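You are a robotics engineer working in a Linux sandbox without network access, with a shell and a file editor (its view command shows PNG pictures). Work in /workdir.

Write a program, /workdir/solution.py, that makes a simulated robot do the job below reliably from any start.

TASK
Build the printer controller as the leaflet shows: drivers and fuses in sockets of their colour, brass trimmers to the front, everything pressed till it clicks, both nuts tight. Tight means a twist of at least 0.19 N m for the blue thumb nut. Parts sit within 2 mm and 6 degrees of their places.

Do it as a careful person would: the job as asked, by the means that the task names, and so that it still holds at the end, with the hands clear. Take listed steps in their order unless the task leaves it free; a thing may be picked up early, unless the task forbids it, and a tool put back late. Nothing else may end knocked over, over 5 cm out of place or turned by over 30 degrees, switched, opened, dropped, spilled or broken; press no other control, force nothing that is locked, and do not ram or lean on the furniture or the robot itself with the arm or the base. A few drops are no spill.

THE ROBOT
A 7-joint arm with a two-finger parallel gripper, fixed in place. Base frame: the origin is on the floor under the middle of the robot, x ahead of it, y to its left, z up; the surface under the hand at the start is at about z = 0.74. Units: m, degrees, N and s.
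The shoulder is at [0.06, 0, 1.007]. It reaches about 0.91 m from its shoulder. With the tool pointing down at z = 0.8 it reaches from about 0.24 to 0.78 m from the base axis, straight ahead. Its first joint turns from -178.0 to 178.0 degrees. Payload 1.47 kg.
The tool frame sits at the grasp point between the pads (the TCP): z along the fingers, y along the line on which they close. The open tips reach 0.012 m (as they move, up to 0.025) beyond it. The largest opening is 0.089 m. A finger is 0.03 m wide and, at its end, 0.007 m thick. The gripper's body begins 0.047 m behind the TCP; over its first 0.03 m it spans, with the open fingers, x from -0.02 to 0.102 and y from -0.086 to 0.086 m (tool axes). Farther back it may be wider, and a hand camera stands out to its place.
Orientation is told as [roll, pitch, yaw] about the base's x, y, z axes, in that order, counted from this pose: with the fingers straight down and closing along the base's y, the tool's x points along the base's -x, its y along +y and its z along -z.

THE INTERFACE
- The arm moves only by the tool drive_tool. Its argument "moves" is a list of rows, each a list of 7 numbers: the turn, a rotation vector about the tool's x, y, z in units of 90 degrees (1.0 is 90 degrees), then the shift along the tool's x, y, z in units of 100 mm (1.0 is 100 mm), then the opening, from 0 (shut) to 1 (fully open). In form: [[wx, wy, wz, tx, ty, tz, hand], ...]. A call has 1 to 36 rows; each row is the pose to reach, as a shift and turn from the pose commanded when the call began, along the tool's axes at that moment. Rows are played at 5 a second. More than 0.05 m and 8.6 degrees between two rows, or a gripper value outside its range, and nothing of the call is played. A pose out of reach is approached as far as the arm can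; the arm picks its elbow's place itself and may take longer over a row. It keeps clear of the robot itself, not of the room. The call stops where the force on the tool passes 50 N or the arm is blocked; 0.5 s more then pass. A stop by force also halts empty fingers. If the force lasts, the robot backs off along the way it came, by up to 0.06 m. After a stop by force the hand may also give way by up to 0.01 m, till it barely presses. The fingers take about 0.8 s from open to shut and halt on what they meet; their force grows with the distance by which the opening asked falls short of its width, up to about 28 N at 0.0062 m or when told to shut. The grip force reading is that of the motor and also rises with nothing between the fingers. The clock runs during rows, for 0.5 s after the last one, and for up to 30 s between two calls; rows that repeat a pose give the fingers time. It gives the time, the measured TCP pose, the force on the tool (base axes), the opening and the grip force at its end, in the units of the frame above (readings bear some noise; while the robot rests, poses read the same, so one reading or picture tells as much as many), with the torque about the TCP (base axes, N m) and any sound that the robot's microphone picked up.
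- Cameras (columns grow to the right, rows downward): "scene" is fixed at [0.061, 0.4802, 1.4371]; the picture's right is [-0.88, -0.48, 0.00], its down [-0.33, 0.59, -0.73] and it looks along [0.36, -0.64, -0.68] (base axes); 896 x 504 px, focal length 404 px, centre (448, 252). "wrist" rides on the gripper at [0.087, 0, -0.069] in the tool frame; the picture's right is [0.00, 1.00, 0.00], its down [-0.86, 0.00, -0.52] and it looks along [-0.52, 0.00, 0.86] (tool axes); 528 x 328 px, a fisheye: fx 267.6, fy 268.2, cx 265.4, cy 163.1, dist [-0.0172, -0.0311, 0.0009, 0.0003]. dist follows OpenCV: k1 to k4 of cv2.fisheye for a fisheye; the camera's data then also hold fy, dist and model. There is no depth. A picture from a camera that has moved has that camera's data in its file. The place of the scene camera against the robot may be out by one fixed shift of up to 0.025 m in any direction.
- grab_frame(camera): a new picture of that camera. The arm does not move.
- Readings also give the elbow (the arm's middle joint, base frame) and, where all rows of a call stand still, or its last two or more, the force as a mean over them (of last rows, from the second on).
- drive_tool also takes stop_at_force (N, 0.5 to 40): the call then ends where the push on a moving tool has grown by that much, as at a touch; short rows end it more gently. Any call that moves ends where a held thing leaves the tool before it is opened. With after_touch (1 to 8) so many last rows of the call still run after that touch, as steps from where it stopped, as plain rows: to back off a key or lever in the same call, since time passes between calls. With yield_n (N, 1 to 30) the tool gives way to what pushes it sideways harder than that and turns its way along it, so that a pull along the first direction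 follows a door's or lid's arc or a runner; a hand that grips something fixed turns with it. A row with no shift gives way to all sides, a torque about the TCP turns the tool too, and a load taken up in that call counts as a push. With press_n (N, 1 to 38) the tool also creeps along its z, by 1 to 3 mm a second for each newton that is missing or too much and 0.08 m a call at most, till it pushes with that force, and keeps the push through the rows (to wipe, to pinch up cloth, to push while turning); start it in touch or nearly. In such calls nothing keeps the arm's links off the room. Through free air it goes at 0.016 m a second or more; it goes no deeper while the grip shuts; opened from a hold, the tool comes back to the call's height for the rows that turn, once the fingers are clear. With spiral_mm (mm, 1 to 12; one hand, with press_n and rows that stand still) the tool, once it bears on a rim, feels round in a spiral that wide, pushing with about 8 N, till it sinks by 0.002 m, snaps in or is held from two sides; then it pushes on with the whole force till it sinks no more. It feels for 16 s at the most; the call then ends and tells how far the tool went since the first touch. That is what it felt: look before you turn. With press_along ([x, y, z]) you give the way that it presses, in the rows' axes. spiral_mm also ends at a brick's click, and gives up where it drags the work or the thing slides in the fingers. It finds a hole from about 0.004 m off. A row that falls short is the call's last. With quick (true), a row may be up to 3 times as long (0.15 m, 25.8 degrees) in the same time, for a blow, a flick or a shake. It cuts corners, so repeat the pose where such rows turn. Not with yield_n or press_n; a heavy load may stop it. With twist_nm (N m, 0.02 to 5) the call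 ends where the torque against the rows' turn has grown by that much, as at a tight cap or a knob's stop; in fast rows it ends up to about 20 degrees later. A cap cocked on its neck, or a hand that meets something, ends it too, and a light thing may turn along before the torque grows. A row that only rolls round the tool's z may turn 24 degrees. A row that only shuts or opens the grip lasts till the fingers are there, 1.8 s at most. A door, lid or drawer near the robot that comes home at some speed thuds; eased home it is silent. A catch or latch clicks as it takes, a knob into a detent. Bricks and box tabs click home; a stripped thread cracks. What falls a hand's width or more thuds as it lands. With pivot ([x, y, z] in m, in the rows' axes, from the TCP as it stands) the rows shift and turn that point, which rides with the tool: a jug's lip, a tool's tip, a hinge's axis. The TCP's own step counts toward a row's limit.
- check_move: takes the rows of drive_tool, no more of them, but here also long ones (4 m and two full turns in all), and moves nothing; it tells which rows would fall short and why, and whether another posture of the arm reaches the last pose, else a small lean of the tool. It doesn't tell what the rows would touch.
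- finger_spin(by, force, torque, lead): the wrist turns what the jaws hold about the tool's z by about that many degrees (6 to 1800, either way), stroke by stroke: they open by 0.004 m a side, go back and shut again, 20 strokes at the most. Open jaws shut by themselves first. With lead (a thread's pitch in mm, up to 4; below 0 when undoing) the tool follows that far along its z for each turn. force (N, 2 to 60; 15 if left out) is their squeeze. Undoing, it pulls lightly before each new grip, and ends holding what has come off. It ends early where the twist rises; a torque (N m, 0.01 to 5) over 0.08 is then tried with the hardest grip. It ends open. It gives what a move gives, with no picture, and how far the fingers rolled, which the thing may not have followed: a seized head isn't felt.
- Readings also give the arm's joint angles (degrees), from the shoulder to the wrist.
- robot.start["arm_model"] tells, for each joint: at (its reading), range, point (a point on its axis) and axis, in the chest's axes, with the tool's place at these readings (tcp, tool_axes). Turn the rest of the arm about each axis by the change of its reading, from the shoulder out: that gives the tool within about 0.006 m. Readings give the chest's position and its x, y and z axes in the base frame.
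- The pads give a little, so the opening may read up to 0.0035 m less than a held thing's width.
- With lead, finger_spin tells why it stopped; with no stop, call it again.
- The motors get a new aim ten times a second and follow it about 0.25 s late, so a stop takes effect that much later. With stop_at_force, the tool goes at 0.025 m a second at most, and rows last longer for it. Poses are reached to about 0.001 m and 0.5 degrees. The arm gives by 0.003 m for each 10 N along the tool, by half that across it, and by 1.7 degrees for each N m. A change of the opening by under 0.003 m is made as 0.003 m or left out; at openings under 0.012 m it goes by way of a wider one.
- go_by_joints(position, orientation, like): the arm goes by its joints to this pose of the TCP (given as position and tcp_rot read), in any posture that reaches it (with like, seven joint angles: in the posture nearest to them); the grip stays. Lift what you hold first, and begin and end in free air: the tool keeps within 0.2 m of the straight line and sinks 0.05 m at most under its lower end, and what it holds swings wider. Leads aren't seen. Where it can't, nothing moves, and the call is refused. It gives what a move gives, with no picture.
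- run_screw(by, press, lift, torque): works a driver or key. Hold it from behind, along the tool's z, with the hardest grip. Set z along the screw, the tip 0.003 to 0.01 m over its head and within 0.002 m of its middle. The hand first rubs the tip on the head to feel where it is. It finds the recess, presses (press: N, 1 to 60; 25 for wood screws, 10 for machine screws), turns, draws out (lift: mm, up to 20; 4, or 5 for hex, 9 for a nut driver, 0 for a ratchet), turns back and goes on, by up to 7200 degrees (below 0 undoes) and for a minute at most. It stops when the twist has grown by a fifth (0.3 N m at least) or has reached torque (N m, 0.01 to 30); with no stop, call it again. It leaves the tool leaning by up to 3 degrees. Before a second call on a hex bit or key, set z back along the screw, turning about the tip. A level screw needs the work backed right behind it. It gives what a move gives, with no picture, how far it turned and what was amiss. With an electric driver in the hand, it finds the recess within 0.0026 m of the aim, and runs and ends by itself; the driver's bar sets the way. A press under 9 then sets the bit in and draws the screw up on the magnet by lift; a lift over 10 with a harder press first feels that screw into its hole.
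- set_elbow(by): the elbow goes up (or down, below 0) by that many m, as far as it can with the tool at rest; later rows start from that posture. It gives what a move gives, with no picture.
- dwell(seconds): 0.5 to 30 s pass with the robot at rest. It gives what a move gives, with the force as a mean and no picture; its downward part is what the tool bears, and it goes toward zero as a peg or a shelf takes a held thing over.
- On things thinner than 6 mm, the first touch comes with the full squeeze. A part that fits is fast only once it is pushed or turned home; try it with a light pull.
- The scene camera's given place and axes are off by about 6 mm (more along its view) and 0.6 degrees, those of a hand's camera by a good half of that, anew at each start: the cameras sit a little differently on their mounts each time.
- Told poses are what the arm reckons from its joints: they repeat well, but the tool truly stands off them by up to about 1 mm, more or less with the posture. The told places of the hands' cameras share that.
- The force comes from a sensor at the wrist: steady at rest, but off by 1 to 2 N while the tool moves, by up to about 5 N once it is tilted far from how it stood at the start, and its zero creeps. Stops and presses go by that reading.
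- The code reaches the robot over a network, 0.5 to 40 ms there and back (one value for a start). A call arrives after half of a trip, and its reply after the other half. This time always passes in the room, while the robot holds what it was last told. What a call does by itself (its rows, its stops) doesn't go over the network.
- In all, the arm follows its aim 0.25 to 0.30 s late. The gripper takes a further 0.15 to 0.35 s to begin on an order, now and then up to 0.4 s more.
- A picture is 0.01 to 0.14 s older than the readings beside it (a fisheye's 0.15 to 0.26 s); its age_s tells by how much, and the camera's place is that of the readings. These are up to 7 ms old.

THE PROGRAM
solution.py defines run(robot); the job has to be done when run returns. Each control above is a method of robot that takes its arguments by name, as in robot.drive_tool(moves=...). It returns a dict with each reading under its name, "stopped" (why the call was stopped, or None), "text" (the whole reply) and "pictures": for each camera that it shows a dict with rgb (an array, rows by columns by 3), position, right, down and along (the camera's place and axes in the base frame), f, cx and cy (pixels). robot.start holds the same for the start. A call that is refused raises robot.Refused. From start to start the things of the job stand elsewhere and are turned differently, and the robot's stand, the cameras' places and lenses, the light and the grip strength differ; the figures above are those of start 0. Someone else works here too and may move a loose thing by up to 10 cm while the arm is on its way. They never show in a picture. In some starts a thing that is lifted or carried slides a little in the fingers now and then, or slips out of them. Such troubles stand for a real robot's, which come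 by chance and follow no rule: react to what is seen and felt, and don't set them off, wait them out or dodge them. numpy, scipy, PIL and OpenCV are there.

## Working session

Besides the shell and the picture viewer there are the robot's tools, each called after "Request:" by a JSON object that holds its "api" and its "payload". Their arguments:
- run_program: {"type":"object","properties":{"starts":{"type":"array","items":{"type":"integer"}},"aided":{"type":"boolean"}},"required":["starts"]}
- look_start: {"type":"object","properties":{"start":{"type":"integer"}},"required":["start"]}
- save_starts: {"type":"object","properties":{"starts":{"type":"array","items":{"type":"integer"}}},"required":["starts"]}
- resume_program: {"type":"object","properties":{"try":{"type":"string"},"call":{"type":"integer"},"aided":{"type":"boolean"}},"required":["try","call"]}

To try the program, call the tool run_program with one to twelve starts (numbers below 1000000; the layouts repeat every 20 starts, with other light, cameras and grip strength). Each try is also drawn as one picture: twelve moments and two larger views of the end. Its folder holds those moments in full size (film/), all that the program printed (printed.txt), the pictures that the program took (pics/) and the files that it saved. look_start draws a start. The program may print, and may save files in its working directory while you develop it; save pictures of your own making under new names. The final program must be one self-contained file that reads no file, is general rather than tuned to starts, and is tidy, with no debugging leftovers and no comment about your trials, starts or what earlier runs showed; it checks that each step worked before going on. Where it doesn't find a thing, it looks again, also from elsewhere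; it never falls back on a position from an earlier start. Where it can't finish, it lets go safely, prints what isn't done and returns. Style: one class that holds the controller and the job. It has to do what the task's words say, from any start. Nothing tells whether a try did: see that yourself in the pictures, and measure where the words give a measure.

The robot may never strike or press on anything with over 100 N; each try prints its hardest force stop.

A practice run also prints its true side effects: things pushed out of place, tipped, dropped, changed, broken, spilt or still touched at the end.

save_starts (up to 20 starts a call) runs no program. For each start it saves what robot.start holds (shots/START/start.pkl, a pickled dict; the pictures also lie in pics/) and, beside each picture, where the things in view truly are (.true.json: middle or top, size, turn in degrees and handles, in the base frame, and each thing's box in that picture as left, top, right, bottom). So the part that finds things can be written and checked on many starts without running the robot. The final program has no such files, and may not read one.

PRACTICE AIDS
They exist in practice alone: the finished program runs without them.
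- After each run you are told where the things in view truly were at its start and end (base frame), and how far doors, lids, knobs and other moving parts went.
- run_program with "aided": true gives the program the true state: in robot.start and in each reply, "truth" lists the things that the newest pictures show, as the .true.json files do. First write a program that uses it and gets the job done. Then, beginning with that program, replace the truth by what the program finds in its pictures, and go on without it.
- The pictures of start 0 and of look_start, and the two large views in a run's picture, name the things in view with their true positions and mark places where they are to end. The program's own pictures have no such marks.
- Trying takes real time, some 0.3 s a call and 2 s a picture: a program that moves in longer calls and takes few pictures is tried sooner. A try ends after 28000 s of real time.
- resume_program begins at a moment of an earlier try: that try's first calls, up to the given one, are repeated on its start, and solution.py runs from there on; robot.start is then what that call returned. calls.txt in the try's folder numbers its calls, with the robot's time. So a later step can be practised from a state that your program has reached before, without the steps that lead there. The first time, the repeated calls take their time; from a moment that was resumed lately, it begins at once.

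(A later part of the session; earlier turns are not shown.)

```bash
cd /workdir && ls && wc -l src/* && cat mk.sh x1.py && cat src/run.txt
```

```text
__pycache__
base.py
cal3.pkl
dev.py
dev0.py
dims.py
e1.py
ed.py
lg
mk.sh
nt
old
pics
runs
shots
solution.py
src
src_bak1
src_bak2
start0
stats.py
t.py
t2.py
v
vw.py
x1.py
x2.py
x3.py
   124 src/a_geom.py
   249 src/b_fit.py
   168 src/c_parts.py
   240 src/d_arm.py
   329 src/e_find.py
   834 src/f_class.py
     4 src/run.txt
   132 src/z_dev.py
  2080 total
#!/bin/bash
# mk.sh [extra files]: solution.py = src/[a-y]_*.py + extras
cd /workdir; cat src/[a-y]_*.py "$@" > solution.py; python3 -m py_compile solution.py
def run(robot):
    dev_run(robot, limit=2000)


def run(robot):
    ControllerBuilder(robot).build()
```

```bash
cd /workdir && sed -n 1,520p src/f_class.py
```

```text
class ControllerBuilder:
    """The arm's controller and the job."""

    def __init__(self, robot):
        self.robot = robot
        self.clicked = self.bumped = self.lost = False
        self.note(robot.start)
        self.aim, self.opening = self.tool, 1.0
        picture = robot.start["pictures"]["wrist"]
        axes = Rotation.from_matrix(np.c_[picture["right"], picture["down"], picture["along"]])
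        self.mount = self.told_mount = inv(self.tool) @ pose(picture["position"], axes.as_matrix())
        self.table = 0.74
        self.base = self.bench = self.loose = self.usual = self.untouched = self.held = self.doubted = None
        self.fixed, self.holder = np.zeros((2, *BENCH_CELLS[::-1]), np.float32)
        self.views, self.portraits, self.spots, self.fitted = [], [], [], []
        self.bad_guesses, self.bad_grips, self.places = [], [], []

    # ------------------------------------------------------------ moving

    def note(self, reply):
        axes = Rotation.from_euler("xyz", reply["tcp_rot"], degrees=True).as_matrix() @ np.diag([-1, 1, -1])
        self.tool, self.gap = pose(reply["position"], axes), reply["finger_gap"]
        self.joints, self.elbow = reply["joint angles"], np.array(reply["elbow"])
        self.clicked |= any(sound in reply["text"] for sound in ("snap", "click"))
        return reply

    def rows(self, poses):
        rows, last = [], np.zeros(3)
        for T in poses:
            step = inv(self.aim) @ T
            short = Rotation.from_matrix(step[:3, :3]).as_rotvec(degrees=True)
            last = min(short, short - 360 * unit(short + 1e-9), key=lambda way: np.linalg.norm(way - last))
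            rows.append([*map(float, last / 90), *map(float, step[:3, 3] * 10), self.opening])
        return rows

    def play(self, poses, **options):
        """One call along the poses; tells whether it ran to its end."""
        reply = self.note(self.robot.drive_tool(moves=self.rows(poses), **options))
        distance, angle = apart(self.tool, poses[-1])
        on_aim = not reply["stopped"] and "press_n" not in options and distance < 3 * MM and angle < 2
        self.aim = poses[-1] if on_aim else self.tool
        self.bumped = "force" in (reply["stopped"] or "") or np.linalg.norm(reply["ft_force"]) > 15
        if self.held and (self.gap < self.held.width / 2 or "left the tool" in reply["text"]):
            self.lost, self.held = True, None
            raise Trouble("it slipped out of the fingers")
        return not reply["stopped"] and distance < 15 * MM and angle < 4

    def rest(self):
        self.note(self.robot.dwell(seconds=0.8))
        self.aim = self.tool

    def follow(self, goals, step=0.045):
        """Goes by way of some poses; tells whether it got there."""
        poses = subdivide([self.aim, *goals], step, 7.5)
        return all(self.play(poses[first:first + 22]) for first in range(0, len(poses), 22))

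    def move(self, goal, step=0.01):
        if not self.follow([goal], step):
            raise Trouble("the arm stopped short")

    def settle(self, goal):
        """Goes to a pose nearby as exactly as the arm can."""
        for _ in range(2):
            distance, angle = apart(self.tool, goal)
            if distance < 0.5 * MM and angle < 0.5:
                break
            self.move(goal)
            self.rest()

    def creep(self, goal, force, step):
        """Goes toward a pose till something is touched; tells how much higher the tool stays."""
        poses = subdivide([self.aim, goal], step, 2)
        all(self.play(poses[first:first + 36], stop_at_force=force) for first in range(0, len(poses), 36))
        return self.tool[2, 3] - goal[2, 3]

    def feel(self, goal):
        """Goes down to where a touch is due, at a pose or just under it."""
        if self.creep(shift(0, 0, -5 * MM) @ goal, 4, 1 * MM) < 1 * MM:
            raise Trouble("nothing was felt at its place")

    def press(self, force, **options):
        """Pushes straight down."""
        self.play([self.aim] * 6, press_n=force, press_along=[*map(float, -self.aim[2, :3])], **options)

    def lift(self, by, step=0.01):
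        self.move(shift(0, 0, by) @ self.aim, step)

    def set_gap(self, gap):
        self.opening = opening_for(gap)
        self.play([self.aim] * 3)

    def obstacles(self):
        return np.maximum.reduce([self.loose, self.fixed, self.holder])

    def overlap(self, tool, gap, heights):
        """How much of the hand (cubic mm) would be inside things."""
        points, volumes = hand_points(round(gap, 3))
        points = apply(tool, points)
        return volumes[points[:, 2] - self.table < heights[cells_of(points, self.base)]].sum()

    def safe_heights(self, stances):
        """For each stance of a way, the least height of the TCP at which hand and load pass well over everything."""
        if self.loose is None:
            return self.table + TRAVEL
        points = hand_points(round(max(self.gap, self.opening * FULL_GAP), 2))[0][::3]
        if self.held:
            points = np.r_[points, apply(self.held.pose, self.held.part.model.points)]
        heights, needed = np.maximum(widened(self.obstacles(), 22 * MM), 18 * MM), []
        for T in map(from_stance, stances):
            there = apply(T, points)
            needed.append(np.max(heights[cells_of(there, self.base)] - there[:, 2] + T[2, 3]))
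        return self.table + np.minimum(maximum_filter1d(needed, 5) + 15 * MM, TRAVEL + 0.04)

    def route(self, goal):
        """A way to a pose that the arm can follow: up, round the robot, and down. None if there is none."""
        start = to_stance(self.aim, -self.joints[6])
        ends = [to_stance(goal)]
        if abs(ends[0][3]) > 150:
            ends.append(to_stance(goal, -ends[0][3]))
        via = way_round(self.aim[:3, 3], goal[:3, 3], self.base) if self.held and not self.held.part.large else []
        for end in ends:
            stances = blend_stances(start, end, via)
            stances[:, 2] = np.maximum(stances[:, 2], self.safe_heights(stances))
            for stance in [*stances] * 2:
                stance[1] -= overstretch(from_stance(stance))
            poses = [*map(from_stance, stances), goal]
            if "every row is in reach" in self.robot.check_move(moves=self.rows(poses))["text"]:
                return poses
        return None

    def mend_posture(self, always=False):
        """Elbow and wrist wander off as the hand moves about; this brings them back over the line from shoulder to hand."""
        if not always and abs(self.joints[2]) < 65 and abs(self.joints[4]) < 90:
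            return
        angle, _, _, roll, *lean = to_stance(self.aim)
        clear = self.table + 0.22
        self.follow(self.route(from_stance((angle, 0.42, clear, roll, *lean))) or [self.aim])
        for most in (120, 90, 60, 30, 0):
            for _ in range(4):
                if self.tool[2, 3] < clear - 0.04:
                    self.follow([shift(0.04 * Z) @ self.aim])
            roll = np.clip(roll, -most, most)
            goal = from_stance((angle, 0.42, clear, roll, 0, 0))
            log('mend', np.round(self.joints))
            with contextlib.suppress(self.robot.Refused):
                self.note(self.robot.go_by_joints(position=goal[:3, 3].tolist(), like=[angle, -15, 0, 130, 0, 60, -roll],
                                                  orientation=[0, 0, wrap(angle + roll + 180)]))
                return self.rest()
        raise Trouble("the arm is stuck at a joint's stop")

    def travel(self, goal):
        for _ in range(2):
            poses = self.route(goal)
            if poses and self.follow(poses):
                return
            log('travel failed', poses is None)
            if poses and self.bumped:
                raise Trouble("the hand met something on its way")
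            self.mend_posture(always=True)
        raise Trouble("a pose is out of reach")

    def best_in_reach(self, options):
        """The cheapest of some options whose tool pose, and the one that is to follow it, the arm can get to."""
        options = [option for option in options if roll_of(option.tool) < 165 and not overstretch(option.tool)]
        for option in sorted(options, key=lambda option: option.cost + 20 * max(roll_of(option.tool) - 135, 0))[:60]:
            if all(self.route(T) for T in (option.tool, *getattr(option, "then", ()))):
                return option
        raise Trouble("no pose for it is in reach")

    # ------------------------------------------------------------ looking

    def look(self):
        self.rest()
        picture = self.robot.grab_frame(camera="wrist")["pictures"]["wrist"]
        view = Record(tool=self.tool, gap=self.gap, camera=self.tool @ self.mount, softness=0.85,
                      rgb=picture["rgb"].astype(np.float32) / 255, size=picture["rgb"].shape[1::-1],
                      focal=np.array([picture["f"], picture["fy"]]), centre=np.array([picture["cx"], picture["cy"]]),
                      lens=np.r_[picture["dist"][::-1], 1])
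        view.hidden = hidden_by_hand(view, 9 if self.mount is self.told_mount else 2)
        return view

    def unblocked(self, view, top):
        """The view without the pixels in which the assembly hides whatever is lower than top."""
        pixels, hidden = pixel_grid(view.size), view.hidden.copy()
        for z in np.arange(top - self.table, 58 * MM, 6 * MM):
            hidden |= self.fixed[cells_of(on_level(view, pixels, self.table + z), self.base)] > z
        return Record(**{**vars(view), "hidden": hidden})

    def sight_pose(self, point, distance, side, tilt):
        """The pose from which the camera sees a point a little above the picture's middle, clear of the fingers."""
        T = hand_pose((0, 0, 0), side, tilt)
        return shift(point - apply(T @ self.mount, unit(np.array([0, -0.1, 1])) * distance)) @ T

    def go_see(self, point, distance, sides, tilts):
        """Looks at a point from the first of these stances that is in reach, else from farther out."""
        outward = unit((point - SHOULDER) * (1, 1, 0))
        stances = itertools.product((0, 0.05, -0.05, 0.1), sides, tilts)
        self.opening = 1.0
        self.mend_posture()
        self.travel(self.best_in_reach(Record(tool=self.sight_pose(point + away * outward, distance, side, tilt),
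                                              cost=1000 * rank) for rank, (away, side, tilt) in enumerate(stances)).tool)
        return self.look()

    def close_views(self, point, distance, count=2):
        """Looks at a point from different sides, with the hand and the line of sight clear of things."""
        heights, views = widened(self.obstacles(), 8 * MM) + 10 * MM, []
        self.opening = 1.0
        for _ in range(count):
            self.mend_posture()
            options = []
            for side, tilt, farther in itertools.product(range(0, 360, 30), (0, 20, -15, 40), (0, 0.04, 0.09)):
                T = self.sight_pose(point, distance + farther, side, tilt)
                sight = np.linspace(point, (T @ self.mount)[:3, 3], 20)[2:]
                cost = 300 * np.sum(self.fixed[cells_of(sight, self.base)] > sight[:, 2] - self.table)
                cost += self.overlap(T, FULL_GAP, heights) + 6000 * farther + 5 * abs(tilt) + apart(T, self.tool)[1]
                cost += sum(9000 * max(unit(sight[-1] - point) @ unit(view.camera[:3, 3] - point) - 0.7, 0) for view in views)
                options.append(Record(tool=T, cost=cost))
            self.travel(self.best_in_reach(options).tool)
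            views.append(self.look())
        return views

    # ------------------------------------------------------------ getting to know the bench

    def find_base(self):
        """The white cover stands out from afar; the dull base is then looked for in front of it."""
        own = bearing(self.tool[:3, 3])
        for angle in [own, *sorted(range(-90, 91, 30), key=lambda angle: abs(angle - own / 2))]:
            with contextlib.suppress(Trouble):
                point = SHOULDER + apply(turn(Z, angle), (0.5, 0, self.table))
                view = self.go_see(point, 0.45, [angle], [25, 10])
                likeness, T = find_large(view, COVER.model, shift(point) @ turn(Z, angle - 90), 0.45, 90)
                for ahead in (0.13, 0.22, 0) if likeness > 0.55 else ():
                    guess = level(T @ shift(0, -ahead, 0), self.table)
                    view = self.go_see(guess[:3, 3], 0.3, [bearing(guess[:3, 3])], [10, 25])
                    likeness, base = find_large(view, BASE, guess, 0.3, 30)
                    result = fit([view], BASE, base, (10, 10, 5, 0.1, 0.1, 5), (3, 2, 1))
                    if result and likeness > 0.45 and result.score > 0.35:
                        return level(result.pose, self.table)
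        raise Trouble("the base was not found")

    def calibrate(self, model, T):
        """Looks at a fixed thing from all round: tells its pose, and sets how the camera really sits on the hand."""
        stances = ((-135, 0, 0.23), (-90, 25, 0.2), (-45, 0, 0.23), (0, 10, 0.21), (45, 0, 0.23), (90, 25, 0.2),
                   (135, 0, 0.23))
        views = [self.go_see(T[:3, 3], distance, [bearing(T[:3, 3]) + roll], [tilt]) for roll, tilt, distance in stances]
        self.mount, T = solve_mount(views, model, T, self.mount, self.told_mount)
        return T

    def survey(self):
        """Looks over the whole bench, and notes where things stand and how high."""
        back = heading(self.base[:3, 1])
        points = [(0.02 + x * s, y, 0) for y, s in ((0.14, 1), (0, -1), (-0.15, 1)) for x in (-0.3, -0.15, 0, 0.15, 0.3)]
        self.views = [self.go_see(point, 0.25, [back, back + 80, back - 80], [25, 12])
                      for point in apply(self.base, points)]
        self.usual = table_tone(self.views, self.base)
        for view in self.views:
            view.bare, view.pale = bare_table(view, self.usual), colourless(view, self.usual)
        self.chart()
        if (T := find_holder(self.views, self.spots)) is not None:
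            for view in self.views:
                view.bare |= grow(draw(view, HOLDER.model, T) > 0, 3) & ~view.pale.hidden
            self.chart()
            self.holder = solid_heights(HOLDER.model, T, self.base)
            self.spots += [spot_at(apply(T, (0, s * SLOT_Y * MM, 0)), area=0) for s in SIDES]
        if self.untouched is None:
            self.untouched = self.loose > 0

    def portray(self):
        """Keeps pictures of the assembly from all round, against which a part dropped on it will show."""
        point, back = apply(self.base, 0.02 * Z), heading(self.base[:3, 1])
        self.portraits = [self.go_see(point, 0.2, [back + roll], [tilt, 10])
                          for roll, tilt in ((-125, -5), (-45, -5), (0, 25), (45, -5), (125, -5))]

    def chart(self):
        """Draws the map of loose things from the survey's pictures, and lists the spots where small parts may be."""
        self.loose, bench = height_map(self.views, self.base)
        self.loose[widened(self.fixed, 4 * MM) > 0] = 0
        free = self.loose > 0
        for part in (BOARD, COVER):
            T = None if part in self.fitted else next(self.large_sightings(part), None)
            if T is not None:
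                free &= ~self.flatten(part, T, 0)
                self.loose = np.maximum(self.loose, widened(solid_heights(part.model, T, self.base), 4 * MM))
        card = leaflet_heights(self.views[:5], self.base)
        self.bench = bench & (card == 0)
        self.spots = spots_on(free & self.bench, self.base)
        self.loose[~bench] = 50 * MM
        self.loose[~grow(bench, 30)] = 130 * MM
        self.loose = np.maximum(self.loose, card)

    def flatten(self, part, T, height):
        """Lowers the map where a part is known to be, or to have been; tells those cells."""
        cells = widened(solid_heights(part.model, T, self.base), 4 * MM) > 0
        self.loose[cells] = np.minimum(self.loose[cells], height * (height > 5 * MM))
        return cells

    def large_sightings(self, part):
        usual = apply(self.base, (0, 0.13 if part is COVER else -0.14, 0.25))
        for view in sorted(self.views, key=lambda view: np.linalg.norm(view.camera[:3, 3] - usual)):
            below = shift(*view.camera[:2, 3], self.table + STAND) @ pose(rot=self.base[:3, :3])
            likeness, T = find_large(view, part.model, below, 0.26, part.period // 2)
            if likeness > 0.5:
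                yield T

    def is_new(self, point):
        """Whether what lies at a point has come there, or has been touched, since the first survey."""
        return not self.untouched[cells_of(point, self.base)]

    def disturb(self, part, point):
        self.untouched &= np.linalg.norm((bench_points(self.base, 0) - point)[..., :2], axis=2) > part.radius + 6 * MM

    def on_assembly(self, point):
        return self.fixed[cells_of(point, self.base)] > 6 * MM

    def rests_at(self, part, point):
        return part.rests + part.falls if part in FUSES or self.is_new(point) else part.rests

    def promise(self, part, spot):
        """How like the part a spot of the survey looked, and where; each vain visit counts against it."""
        if part not in spot.matches:
            matches = []
            for view in views_of(self.views, spot.at)[:2]:
                score, T = find_small(view, part, self.rests_at(part, spot.at), spot.at, spot.search, 30)[0]
                matches.append((score - 0.2 * (score > 0.4 and not has_its_colour([view], part, T, self.usual)), T))
            matches = matches or [(0, shift(spot.at))]
            alone = spot.area < (3.4 * part.radius) ** 2 and self.loose[cells_of(spot.at, self.base)] < 50 * MM
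            spot.matches[part] = np.mean([score for score, _ in matches]) + 0.15 * alone, matches[0][1]
        score, T = spot.matches[part]
        visits = sum(tried is part and apart(T, S)[0] < 15 * MM for tried, S in self.bad_guesses)
        return score - 0.2 * visits + 0.15 * self.is_new(apply(T, part.middle)), T

    def guesses(self, part, count, least):
        if part.large:
            yield from itertools.islice(self.large_sightings(part), count // 2)
            return
        for _ in range(count):
            score, T = max((self.promise(part, spot) for spot in self.spots), key=lambda match: match[0],
                           default=(0, None))
            log('ranked', part.name, round(float(score), 2), T is not None and show(T)[:2])
            if score > least:
                yield T

    def inspect(self, part, T):
        """The exact pose of a part that should be near T, or None."""
        middle = apply(T, part.middle)
        if part.large:
            views = self.close_views(middle, 0.2, 2 + self.lost)
            result = (recognise_fallen if self.lost else recognise_large)(views, part, T)
            log('inspect', part.name, result and (show(result.pose), round(result.score, 2)))
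            found = result and result.score > (0.53 if self.lost else 0.4)
        else:
            views = self.close_views(middle, 0.16, 4 if self.is_new(middle) and (self.lost or part is SINK) else 2)
            views = [self.unblocked(view, self.table + 2 * part.radius) for view in views]
            result = recognise(views, part, self.rests_at(part, middle), np.r_[middle[:2], self.table], 18 * MM)
            log('inspect', part.name, result and (show(result.pose), round(result.score, 2), round(result.likeness, 2), bool(has_its_colour(views, part, result.pose, self.usual))))
            found = (result and result.score + result.likeness > 1.1 and not self.on_assembly(apply(result.pose, part.middle))
                     and has_its_colour(views, part, result.pose, self.usual))
        if not found:
            return None
        T = right_way_up(views, part, result.pose, self.usual)
        raised = part.large or part in FUSES and self.holder[cells_of(middle, self.base)] > 0
        flat = laid_flat(part, T, self.table + np.array([0, part.stand if upright(T) else HOLDER_PLATE][:1 + raised]))
        if flat is None or part.large and self.lost:
            return T
        return fit(views, part.model, flat, (2, 2, 0.05, 0.05, 0.05, 2)).pose

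    def find_stray(self, part):
        """The pose of a lost part on the assembly or beside it, found by what has changed there; or None."""
        views, changes, self.opening = [], [], 1.0
        for earlier in self.portraits:
            self.mend_posture()
            self.travel(earlier.tool)
            views.append(view := self.look())
            changes.append(Record(**{**vars(view), "hidden": view.hidden | earlier.hidden}))
            changes[-1].changed = changed(view, earlier, self.table + 18 * MM) & ~bare_table(view, self.usual)
        point, share = stray_point(changes, self.base, part.radius)
        point[2] = max(point[2], self.table + 7 * MM)
        log('stray', part.name, apply(inv(self.base), point) / MM, round(share, 2))
        if share < 0.15:
            return None
        if not self.on_assembly(point):
            self.disturb(part, point)
            if (T := self.inspect(part, shift(point - part.middle))) is not None:
                return T
        result = tumbled_pose(views, [cut_out(view, self.usual) for view in changes], part, point)
        log('tumbled', result and (show(inv(self.base) @ result.pose), round(result.score, 2), round(result.likeness, 2), bool(has_its_colour(views, part, result.pose, self.usual))))
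        if result and (result.score + result.likeness > 0.8 or share > 0.55 and self.on_assembly(point)):
            self.doubted = right_way_up(views, part, result.pose, self.usual)
            return self.doubted
        return None

    def locate(self, part):
        """Inspects the likeliest places. If the part is at none of them, or has been lost, surveys the bench anew,
        and in the end searches those pictures all over. None if it is not found."""
        if self.lost and self.portraits and not part.large and (T := self.find_stray(part)) is not None:
            return T
        for stage, (count, least) in enumerate(((3 * (not self.lost), 0.68), (4, 0.6), (8, 0.45))):
            if stage == 1:
                self.survey()
            if stage == 2:
                points = bench_points(self.base, 0)[::15, ::15][(self.bench & (self.loose < 50 * MM))[::15, ::15]]
                self.spots += [spot_at(point, search=20 * MM) for point in points if not self.on_assembly(point)]
            for guess in self.guesses(part, count, least):
                self.bad_guesses.append((part, guess))
                if (T := self.inspect(part, guess)) is not None:
                    self.bad_guesses.pop()
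                    self.lost &= part.large
                    return T
        self.lost = True
        return None

    # ------------------------------------------------------------ taking and putting down

    def seat_for(self, part, seat, hold):
        """Of the seat's poses that look the same, the one that suits the hand with this hold best; or None."""
        seats = [seat @ turn(Z, yaw) for yaw in range(0, 360, part.period)]
        if hold[2, 2] > -0.7:
            return None
        if abs(hold[2, 2]) < 0.93:
            return min(seats, key=lambda S: (S @ inv(hold))[:3, 0] @ self.base[:3, 1])
        best = min(seats, key=lambda S: roll_of(S @ inv(hold)))
        return best if roll_of(best @ inv(hold)) < 140 else None

    def floor(self, points):
        """The height of the table, or of the fixed things on it, under points."""
        return self.table + np.maximum(self.fixed, self.holder)[cells_of(points, self.base)]

    def others(self, part, T):
        """The map of everything but a part."""
        own = widened(solid_heights(part.model, T, self.base), 4 * MM) > 0
        return np.maximum.reduce([self.loose * ~own, self.fixed, self.holder])

    def choose_grip(self, part, T, seat, detour=0, any_way=False):
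        """The grip that keeps clearest of other things. One that cannot fit the part at once costs the detour."""
        known, heights, grips = np.maximum(self.fixed, self.holder), self.others(part, T), []
        flat = np.abs(T[2, :3]).max() > 0.995 and footing(part, T)[0][2, 3] < self.table + 2 * MM
        ready = seat is not None and (part.large or not self.on_assembly(apply(T, part.middle)))
        for grip in [*top_grips(part, T, self.floor, any_way), *(slanted_grips(part, T) if flat else ())]:
            across = abs(grip.tool[:3, 1] @ T[:3, 0]) > 0.7
            direct = part in FUSES and across if grip.slanted else grip.plain and upright(T)
            grip.seat = self.seat_for(part, seat, inv(grip.tool) @ T) if direct and ready else None
            grip.cost += self.overlap(grip.tool, grip.gap, heights) * (5 if grip.slanted else 1)
            grip.cost += 10 * self.overlap(grip.tool, grip.gap + 4 * MM, known)
            grip.cost += sum(2000 for bad in self.bad_grips if same_grip(bad, grip))
            grip.risk = grip.cost
            if grip.seat is None and not grip.slanted:
                grip.cost += 3e4 if part in FUSES and upright(T) else detour
            if part in FUSES and across == upright(T):
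                grip.cost += 700
            grips.append(grip)
        grip = self.best_in_reach(grips)
        if grip.risk > 1500 and not any_way and not part.large:
            return min(grip, self.choose_grip(part, T, seat, detour, True), key=lambda grip: grip.cost)
        log('grip', part.name, show(inv(T) @ grip.tool), 'cost', round(grip.cost), round(grip.risk), 'w', round(grip.width / MM, 1), 'gap', round(grip.gap / MM, 1), 'share', round(getattr(grip, 'share', 0), 2), 'skew', getattr(grip, 'skew', 0), round(getattr(grip, 'stagger', 0) / MM), 'slanted' * grip.slanted, 'direct' * (grip.seat is not None))
        return grip

    def shove(self, part, T):
        """Pushes a part that lies too cramped to be gripped toward free room, if there is a way."""
        heights, middle, options = self.others(part, T), apply(T, part.middle), list(shoves(part, T, self.floor))
        room = cv2.distanceTransform(np.uint8(heights == 0), cv2.DIST_L2, 5) * CELL
        for option in options:
            option.cost += sum(self.overlap(shift(share * option.by) @ option.tool, 0, heights) for share in (0, 0.5, 1))
            option.cost += 4e4 * max(0.025 - room[cells_of(middle + 0.9 * option.by, self.base)], 0)
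            option.cost += sum(1500 for place in self.places if np.linalg.norm(place - option.tool[:3, 3]) < 8 * MM)
        options = [option for option in options if option.cost < 6000]
        log('shoves', len(options))
        if not options:
            return
        shove, self.opening = self.best_in_reach(options), 0
        log('shove', show(inv(self.base) @ shove.tool), self.base[:3, :3].T @ shove.by / MM, round(shove.cost))
        above = shift(0, 0, 2 * part.radius + 5 * MM) @ shove.tool
        self.places.append(shove.tool[:3, 3])
        self.mend_posture()
        self.travel(above)
        self.rest()
        self.settle(above)
        self.lost, self.bad_grips = True, []
        if self.creep(shove.tool, 4, 2 * MM) < 2 * MM:
            self.creep(shift(shove.by) @ shove.tool, 6, 3 * MM)
            log('shoved', self.base[:3, :3].T @ (self.tool[:3, 3] - shove.tool[:3, 3]) / MM)
            self.move(shift(-3 * MM * unit(shove.by)) @ self.aim)
            self.disturb(part, middle + shove.by)
        raise Trouble("it had to be pushed into the open")

    def look_again(self, part, T):
        """The part's pose as seen from just above it. What two inspections agree on stands if this look fails."""
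        view, toward = self.unblocked(self.look(), T[2, 3] + 2 * part.radius), unit(self.tool[:3, 0] * (1, 1, 0))
        results = [fit([view], part.model, shift(toward * step * MM) @ T, (2, 2, 0.05, 0.05, 0.05, 4)) for step in (0, -1.5, 1.5)]
        result = max(filter(None, results), key=lambda result: result.gain, default=None)
        log('hover', result and (show(result.pose), round(result.score, 2), 'off', twist_between(T, result.pose)[:2] / MM))
        if result and result.score > 0.35 and apart(result.pose, T)[0] < 4 * MM:
            return result.pose
        doubted, self.doubted = self.doubted, T
        if doubted is None or apart(doubted, T)[0] > 2.5 * MM:
            raise Trouble("it is no longer where it was")
        return T

    def take(self, part, T, grip):
        """Looks once more from just above the part, then grips it."""
        above = shift(0, 0, part.size[2] + 12 * MM)
        self.mend_posture()
        self.opening = opening_for(grip.gap)
        self.travel(above @ grip.tool)
        seen = self.look_again(part, T)
        tool, T, middle = seen @ inv(T) @ grip.tool, seen, apply(seen, part.middle)
        self.settle(above @ tool)
        self.bad_grips.append(grip)
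        if not part.large:
            self.disturb(part, middle)
        if grip.slanted:
            self.creep(shift(0, 0, 3 * MM) @ tool, 5, 2.5 * MM)
            short = self.creep(shift(0, 0, -2.5 * MM) @ tool, 3, 0.6 * MM)
            log('slant touch', short / MM - 2.5)
            self.rest()
            self.settle(shift(0, 0, 0.5 * MM) @ pose(np.r_[tool[:2, 3], self.tool[2, 3]], tool[:3, :3]))
            short = self.tool[2, 3] - tool[2, 3]
        else:
            short = self.creep(tool, 5, 2 * MM)
```

```bash
cd /workdir && sed -n 520,840p src/f_class.py
```

```text
            short = self.creep(tool, 5, 2 * MM)
        log('short', round(short / MM, 1))
        if short > (2.5 * MM if upright(T) else 1.8 * MM):
            raise Trouble("a finger met something")
        self.rest()
        self.set_gap(0)
        least = grip.width - 3 * MM if grip.slanted or grip.square and upright(T) else 3 * MM
        if not least < self.gap < grip.width + 3 * MM:
            raise Trouble("the grip missed it")
        hold = inv(tool) @ T
        hold = pose(hold[:3, 3] + (inv(self.tool) @ tool)[:3, 3] * (1, 0, 1), hold[:3, :3])
        if grip.slanted:
            hold = shift(apply(inv(pose(rot=tool[:3, :3])), -0.6 * MM * Z)) @ hold
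        self.held = Record(part=part, pose=hold, rest=T, width=self.gap)
        raised = shift(0, 0, 12 * MM) @ self.aim
        if all(self.creep(raised, 6, 3 * MM) < -4 * MM for _ in range(2)):
            self.held = None
            raise Trouble("it is caught")
        self.spots = [spot for spot in self.spots if np.linalg.norm((spot.at - middle)[:2]) > min(0.7 * part.radius, 0.02)]
        self.flatten(part, T, max(footing(part, T)[0][2, 3] - self.table, 0) * 1.2)
        self.bad_grips = []

    def release(self, play=9 * MM):
        gap, self.held = self.held.width + play, None
        self.set_gap(gap)
        self.lift(30 * MM)

    def free_spots(self):
        """The roomiest places on the bench within easy reach."""
        points = bench_points(self.base, 0)
        room = cv2.distanceTransform(np.uint8(self.obstacles() == 0), cv2.DIST_L2, 5) * CELL
        reach = np.linalg.norm((points - SHOULDER)[..., :2], axis=2)
        merit = np.minimum(room, 0.055) - 0.3 * np.maximum(np.abs(reach - 0.42) - 0.1, 0)
        merit -= 0.02 * np.linalg.norm(points - self.base[:3, 3], axis=2)
        for place in self.places:
            merit -= 0.03 * (np.linalg.norm(points - place, axis=2) < 0.03)
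        for _ in range(60):
            cell = np.unravel_index(merit.argmax(), merit.shape)
            yield points[cell], merit[cell] - 10 * max(self.held.part.radius + 8 * MM - room[cell], 0)
            merit[np.linalg.norm(points - points[cell], axis=2) < 0.022] = -1

    def choose_place(self, rest):
        """A free place for the held part, lying as in the pose rest, with room for the grip that is to follow."""
        part, heights, options = self.held.part, widened(self.obstacles(), 4 * MM), []
        lying = inv(footing(part, rest)[0]) @ rest
        following = sorted(slanted_grips(part, lying), key=lambda grip: grip.cost)[:1]
        for (point, merit), yaw in itertools.product(self.free_spots(), range(0, 360, 15)):
            place = shift(point) @ turn(Z, yaw)
            tool, then = place @ lying @ inv(self.held.pose), [place @ grip.tool for grip in following]
            cost = 2 * self.overlap(tool, self.held.width + 13 * MM, heights) + roll_of(tool) - 2e4 * merit
            for grip, T in zip(following, then):
                cost += 3 * self.overlap(T, grip.gap, heights) + 4 * abs(roll_of(T) - 80)
            options.append(Record(tool=shift(0, 0, 10 * MM) @ tool, cost=cost, pose=place @ lying, then=then))
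        return self.best_in_reach(options)

    def put_down(self, rest):
        """Sets the held part on a free place, a large one back where it was; tells its pose there."""
        part = self.held.part
        for last in (False, False, True):
            back = Record(pose=rest, tool=shift(0, 0, 10 * MM) @ rest @ inv(self.held.pose))
            place = back if part.large else self.choose_place(rest)
            self.travel(place.tool)
            short = self.creep(shift(0, 0, -14 * MM) @ place.tool, 3, 1 * MM)
            log('put down', show(place.pose), 'cost', round(getattr(place, 'cost', 0)), 'touch', round(short / MM - 4, 1))
            self.rest()
            self.places.append(place.pose[:3, 3])
            self.loose = np.maximum(self.loose, solid_heights(part.model, place.pose, self.base))
            if short < 9 * MM or last or part.large:
                break
            self.lift(15 * MM)
        self.release()
        self.lost &= part.large
        self.spots.append(spot_at(apply(place.pose, part.middle)))
        self.spots[-1].matches[part] = 1.2, place.pose
        return place.pose

    def fetch(self, part, T, seat):
        """Gets the part into the hand in a way that suits its seat, moving or turning it over first if need be."""
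        for detour in (400, 2000, 2000, 4000, *[3e4] * 4):
            grip = self.choose_grip(part, T, seat, detour)
            if not part.large and not grip.slanted and grip.risk > (4000, 1200, -1)[min(len(self.bad_grips), 2)]:
                self.make_room(part, T)
                grip = self.choose_grip(part, T, seat, detour)
            if grip.risk > 1e5:
                raise Trouble("there is no room to grip it")
            self.take(part, T, grip)
            if grip.seat is not None:
                return grip.seat
            rest = self.held.rest
            T = self.inspect(part, self.put_down(turn(grip.tool[:3, 1], -90) @ rest if grip.slanted else rest))
            if T is None:
                raise Trouble("it did not stay where it was put")
        raise Trouble("no grip on it suits its seat")

    def clear_away(self, area, spots):
        """Sets aside the small parts at these spots that reach into an area of the map; tells whether there were any."""
        near, moved = widened(area, 16 * MM), False
        for spot in [spot for spot in spots if near[cells_of(spot.at, self.base)]] * 2:
            part = max(SMALL_PARTS, key=lambda part: self.promise(part, spot)[0])
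            score, T = self.promise(part, spot)
            log('in the way?', part.name, round(score, 2), show(inv(self.base) @ T))
            waiting = any(spot is other for other in self.spots)
            if score > 0.6 and waiting and area[cells_of(apply(T, part.model.points), self.base)].any():
                try:
                    if (T := self.inspect(part, T)) is not None:
                        self.take(part, T, self.choose_grip(part, T, None))
                        self.put_down(self.held.rest)
                        moved = True
                except (Trouble, self.robot.Refused) as trouble:
                    self.recover(part, trouble)
        return moved

    def make_room(self, part, T):
        """Takes away the neighbours of a cramped part, or else pushes the part itself into the open."""
        own, middle, lost = solid_heights(part.model, T, self.base), apply(T, part.middle), self.lost
        if self.holder[cells_of(middle, self.base)] and upright(T):
            return
        self.loose, tried, self.bad_grips = np.maximum(self.loose, own), self.bad_grips, []
        neighbours = [spot for spot in self.spots if np.linalg.norm((spot.at - middle)[:2]) > 0.7 * part.radius]
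        moved = not self.on_assembly(middle) and self.clear_away(widened(own, 14 * MM), neighbours)
        self.lost, self.bad_grips = lost, [] if moved else tried
        if not moved:
            self.shove(part, T)

    # ------------------------------------------------------------ fitting

    def check_hold(self):
        """Looks how the part sits in the fingers: it may have slid down in them."""
        held, view = self.held, self.look()
        T, axes = self.tool @ held.pose, turn(Z, heading(self.tool[:3, 1]) - 90)[:3, :3]
        firm = fit([view], held.part.model, T, (1.5, 0.7, 0.4, 0.3, 3, 0.5), axes=axes)
        slid = [fit([view], held.part.model, shift(0, 0, -depth * MM) @ T, (0.4, 0.7, 2, 0.3, 3, 0.5), axes=axes)
                for depth in (3, 6, 9)]
        slid = max(filter(None, slid), key=lambda result: result.gain, default=None)
        for result in filter(None, (firm, slid)):
            tw = twist_between(T, result.pose)
            log('in hand', round(result.score, 2), round(result.gain, 2), axes.T @ tw[:3] / MM, np.degrees(axes.T @ tw[3:]), 'gap', round((self.gap - held.width) / MM, 1))
        if slid and slid.score > 0.45 and T[2, 3] - slid.pose[2, 3] > 2.5 * MM and (not firm or slid.gain > firm.gain):
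            held.pose = inv(self.tool) @ slid.pose
        elif abs(self.gap - held.width) > 2 * MM:
            raise Trouble("it has turned in the fingers")

    def offer(self, seat):
        """Brings the held part over its seat, a small one from the nearer side and low, and lowers it till it
        touches; tells the tool's pose for the seat."""
        part = self.held.part
        above = shift(0, 0, part.entry + 12 * MM)
        row, here = (apply(inv(self.base), T[:3, 3])[1] for T in (seat, self.tool))
        aside = shift(self.base[:3, 1] * (np.copysign(0.06, row if abs(row) > MM else here) - row) * (not part.large))
        self.travel(aside @ above @ seat @ inv(self.held.pose))
        self.check_hold()
        goal = seat @ inv(self.held.pose)
        self.move(above @ goal, 0.015)
        self.rest()
        self.settle(above @ goal)
        self.feel(goal)
        return goal

    def peck(self, goal):
        """Tries for a fuse's slot by straight pushes round its seat: rubbed along, it would turn in the fingers."""
        for offset in ((0, -1), (0, 1), (-1, 0), (1, 0), (-1, -1), (1, 1), (1, -1), (-1, 1), (0, -2), (0, 2), (0, 0)):
            rim = self.tool[2, 3]
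            self.press(13)
            log('pecked', self.base[:3, :3].T @ (self.tool[:3, 3] - goal[:3, 3]) / MM, round((rim - self.tool[2, 3]) / MM, 1))
            if self.clicked or self.tool[2, 3] < rim - 1.5 * MM:
                return
            beside = shift(self.base[:3, :2] @ offset * 1.4 * MM) @ goal
            above = shift(0, 0, rim + 4 * MM - goal[2, 3]) @ beside
            self.press(2)
            self.move(above, 3 * MM)
            self.rest()
            self.settle(above)
            self.feel(beside)
            self.press(7)

    def insert(self, seat):
        """Puts the held part in its place and presses it till it clicks. The cover has no catch."""
        part, self.clicked = self.held.part, False
        goal = self.offer(seat)
        touch = self.tool[2, 3]
        log('touched', seat[:3, :3].T @ (self.tool[:3, 3] - goal[:3, 3]) / MM, 'seat yaw in tool', round(heading(self.held.pose[:3, 0])))

        def stands_out(by):
            return not self.clicked and self.tool[2, 3] > goal[2, 3] + by * MM

        self.press(7)
        log('offered', seat[:3, :3].T @ (self.tool[:3, 3] - goal[:3, 3]) / MM)
        if stands_out(3) and part in FUSES:
            self.peck(goal)
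        elif stands_out(3) and part is not SINK:
            self.press(13)
            log('pushed13', seat[:3, :3].T @ (self.tool[:3, 3] - goal[:3, 3]) / MM)
            if stands_out(3.3):
                self.press(10, spiral_mm=3)
                log('spiralled', seat[:3, :3].T @ (self.tool[:3, 3] - goal[:3, 3]) / MM)
        for force in (16, 26):
            if stands_out(-1.5) and part is not COVER:
                self.press(force)
            if stands_out(3.3) and self.tool[2, 3] > touch - 3 * MM or part is COVER and stands_out(3.3):
                raise Trouble("it did not go into its place")
        log('pressed', seat[:3, :3].T @ (self.tool[:3, 3] - goal[:3, 3]) / MM, self.clicked)
        self.press(3)
        self.lost = True
        self.release()
        if not self.clicked and part is not COVER:
            self.push_home(part, seat)

    def push_home(self, part, seat):
        """Presses on a part that sits in its place with the shut fingertips."""
        top = apply(seat, (0, (10 if part is BOARD else 2 * (part in DRIVERS)) * MM, part.size[2]))
        goal = min((hand_pose(top + tip_reach(0) * Z, heading(self.base[:3, 0]) + side) for side in (0, 180)), key=roll_of)
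        self.opening = 0
        self.mend_posture()
        self.travel(shift(0, 0, 15 * MM) @ goal)
        self.rest()
        self.settle(shift(0, 0, 10 * MM) @ goal)
        self.feel(goal)
        log('tips touch', (self.tool[:3, 3] - goal[:3, 3]) / MM)
        if self.tool[2, 3] > goal[2, 3] + 4.5 * MM:
            raise Trouble("it stands too high to be pushed home")
        for force in (10, 20, 32):
            if not self.clicked:
                self.press(force)
        log('pushed', (self.tool[:3, 3] - goal[:3, 3]) / MM, self.clicked)
        self.press(3)
        self.lift(30 * MM)
        if not self.clicked:
            raise Trouble("it did not click")

    def screw_on(self, seat):
        """Sets the held nut on its stud and turns it down till the twist tells that it is tight."""
        goal = self.offer(seat)
        self.press(4)
        log('nut offered', (self.tool[:3, 3] - goal[:3, 3]) / MM)
        self.held, self.lost, rolled, tight = None, True, 0, False
        while rolled < 4000 and not tight:
            reply = self.note(self.robot.finger_spin(by=1080, force=15, torque=NUT_TWIST, lead=NUT_PITCH))
            rolled, tight = rolled + max(reply["fingers rolled"], 100), "rose to the torque" in reply["text"]
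            log('spun', (self.tool[:3, 3] - goal[:3, 3]) / MM, rolled, reply['stopped'])
        self.aim, self.opening = self.tool, opening_for(self.gap)
        self.lift(30 * MM)
        if not tight or rolled < 1500:
            raise Trouble("it did not come tight on the cover")

    def recover(self, part, trouble):
        """Frees the hand, setting down whatever it still holds loose."""
        print(f"{part.name}: {trouble}")
        log('TROUBLE', part.name, trouble)
        self.rest()
        for _ in range(2):
            with contextlib.suppress(Trouble, self.robot.Refused):
                if self.held and not self.clicked:
                    self.lift(30 * MM)
                    self.put_down(self.held.rest)
                    return
        with contextlib.suppress(Trouble, self.robot.Refused):
            if self.held:
                self.creep(shift(0, 0, -0.25 * (not self.clicked)) @ self.aim, 3, 4 * MM)
                self.held, self.lost = None, True
            self.set_gap(self.gap + 6 * MM * (self.gap > MM))
            self.lift(30 * MM)

    def fit_part(self, part, seat):
        """Finds a part and fits it, anew after each mishap; tells whether it is in."""
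        self.bad_grips, self.places, searches = [], [], 0
        for attempt in range(12):
            self.clicked = False
            try:
                T = self.locate(part)
                if T is None:
                    searches += 1
                    raise Trouble("it was not found")
                if part is not NUT and sits_in(part, T, seat) and attempt % 2:
                    if part is not COVER:
                        self.push_home(part, seat)
                else:
                    (self.screw_on if part is NUT else self.insert)(self.fetch(part, T, seat))
                return True
            except (Trouble, self.robot.Refused) as trouble:
                self.recover(part, trouble)
            if self.clicked or searches > 2:
                break
        return self.clicked

    def note_fitted(self, part, seat):
        self.fitted.append(part)
        self.lost = False
        self.fixed = np.maximum(self.fixed, solid_heights(part.model, seat, self.base))
        for view in self.portraits:
            view.hidden |= grow(draw(view, part.model, seat) > 0, 3)
        if part.large or len(self.fitted) in (6, 11):
            with contextlib.suppress(Trouble):
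                self.portray()

    def prepare(self):
        self.base = self.calibrate(BASE, self.find_base())
        self.fixed = solid_heights(BASE, self.base, self.base)
        self.survey()
        self.clear_away(widened(solid_heights(BOARD.model, self.base, self.base), 2 * MM), self.spots)

    def build(self):
        """Does the leaflet's steps in their order, up to one that fails, and draws the hand back."""
        steps = leaflet()
        try:
            self.prepare()
            for part, seat in steps:
                if not self.fit_part(part, self.base @ seat):
                    break
                self.note_fitted(part, self.base @ seat)
        except (Trouble, self.robot.Refused) as trouble:
            print(f"Stopped: {trouble}")
        with contextlib.suppress(Trouble, self.robot.Refused):
            self.travel(shift(0, 0, max(self.table + TRAVEL - self.aim[2, 3], 0)) @ self.aim)
        left = [part.name for part, _ in steps[len(self.fitted):]]
        print("Not fitted: " + ", ".join(left) if left else "The controller is built.")
```

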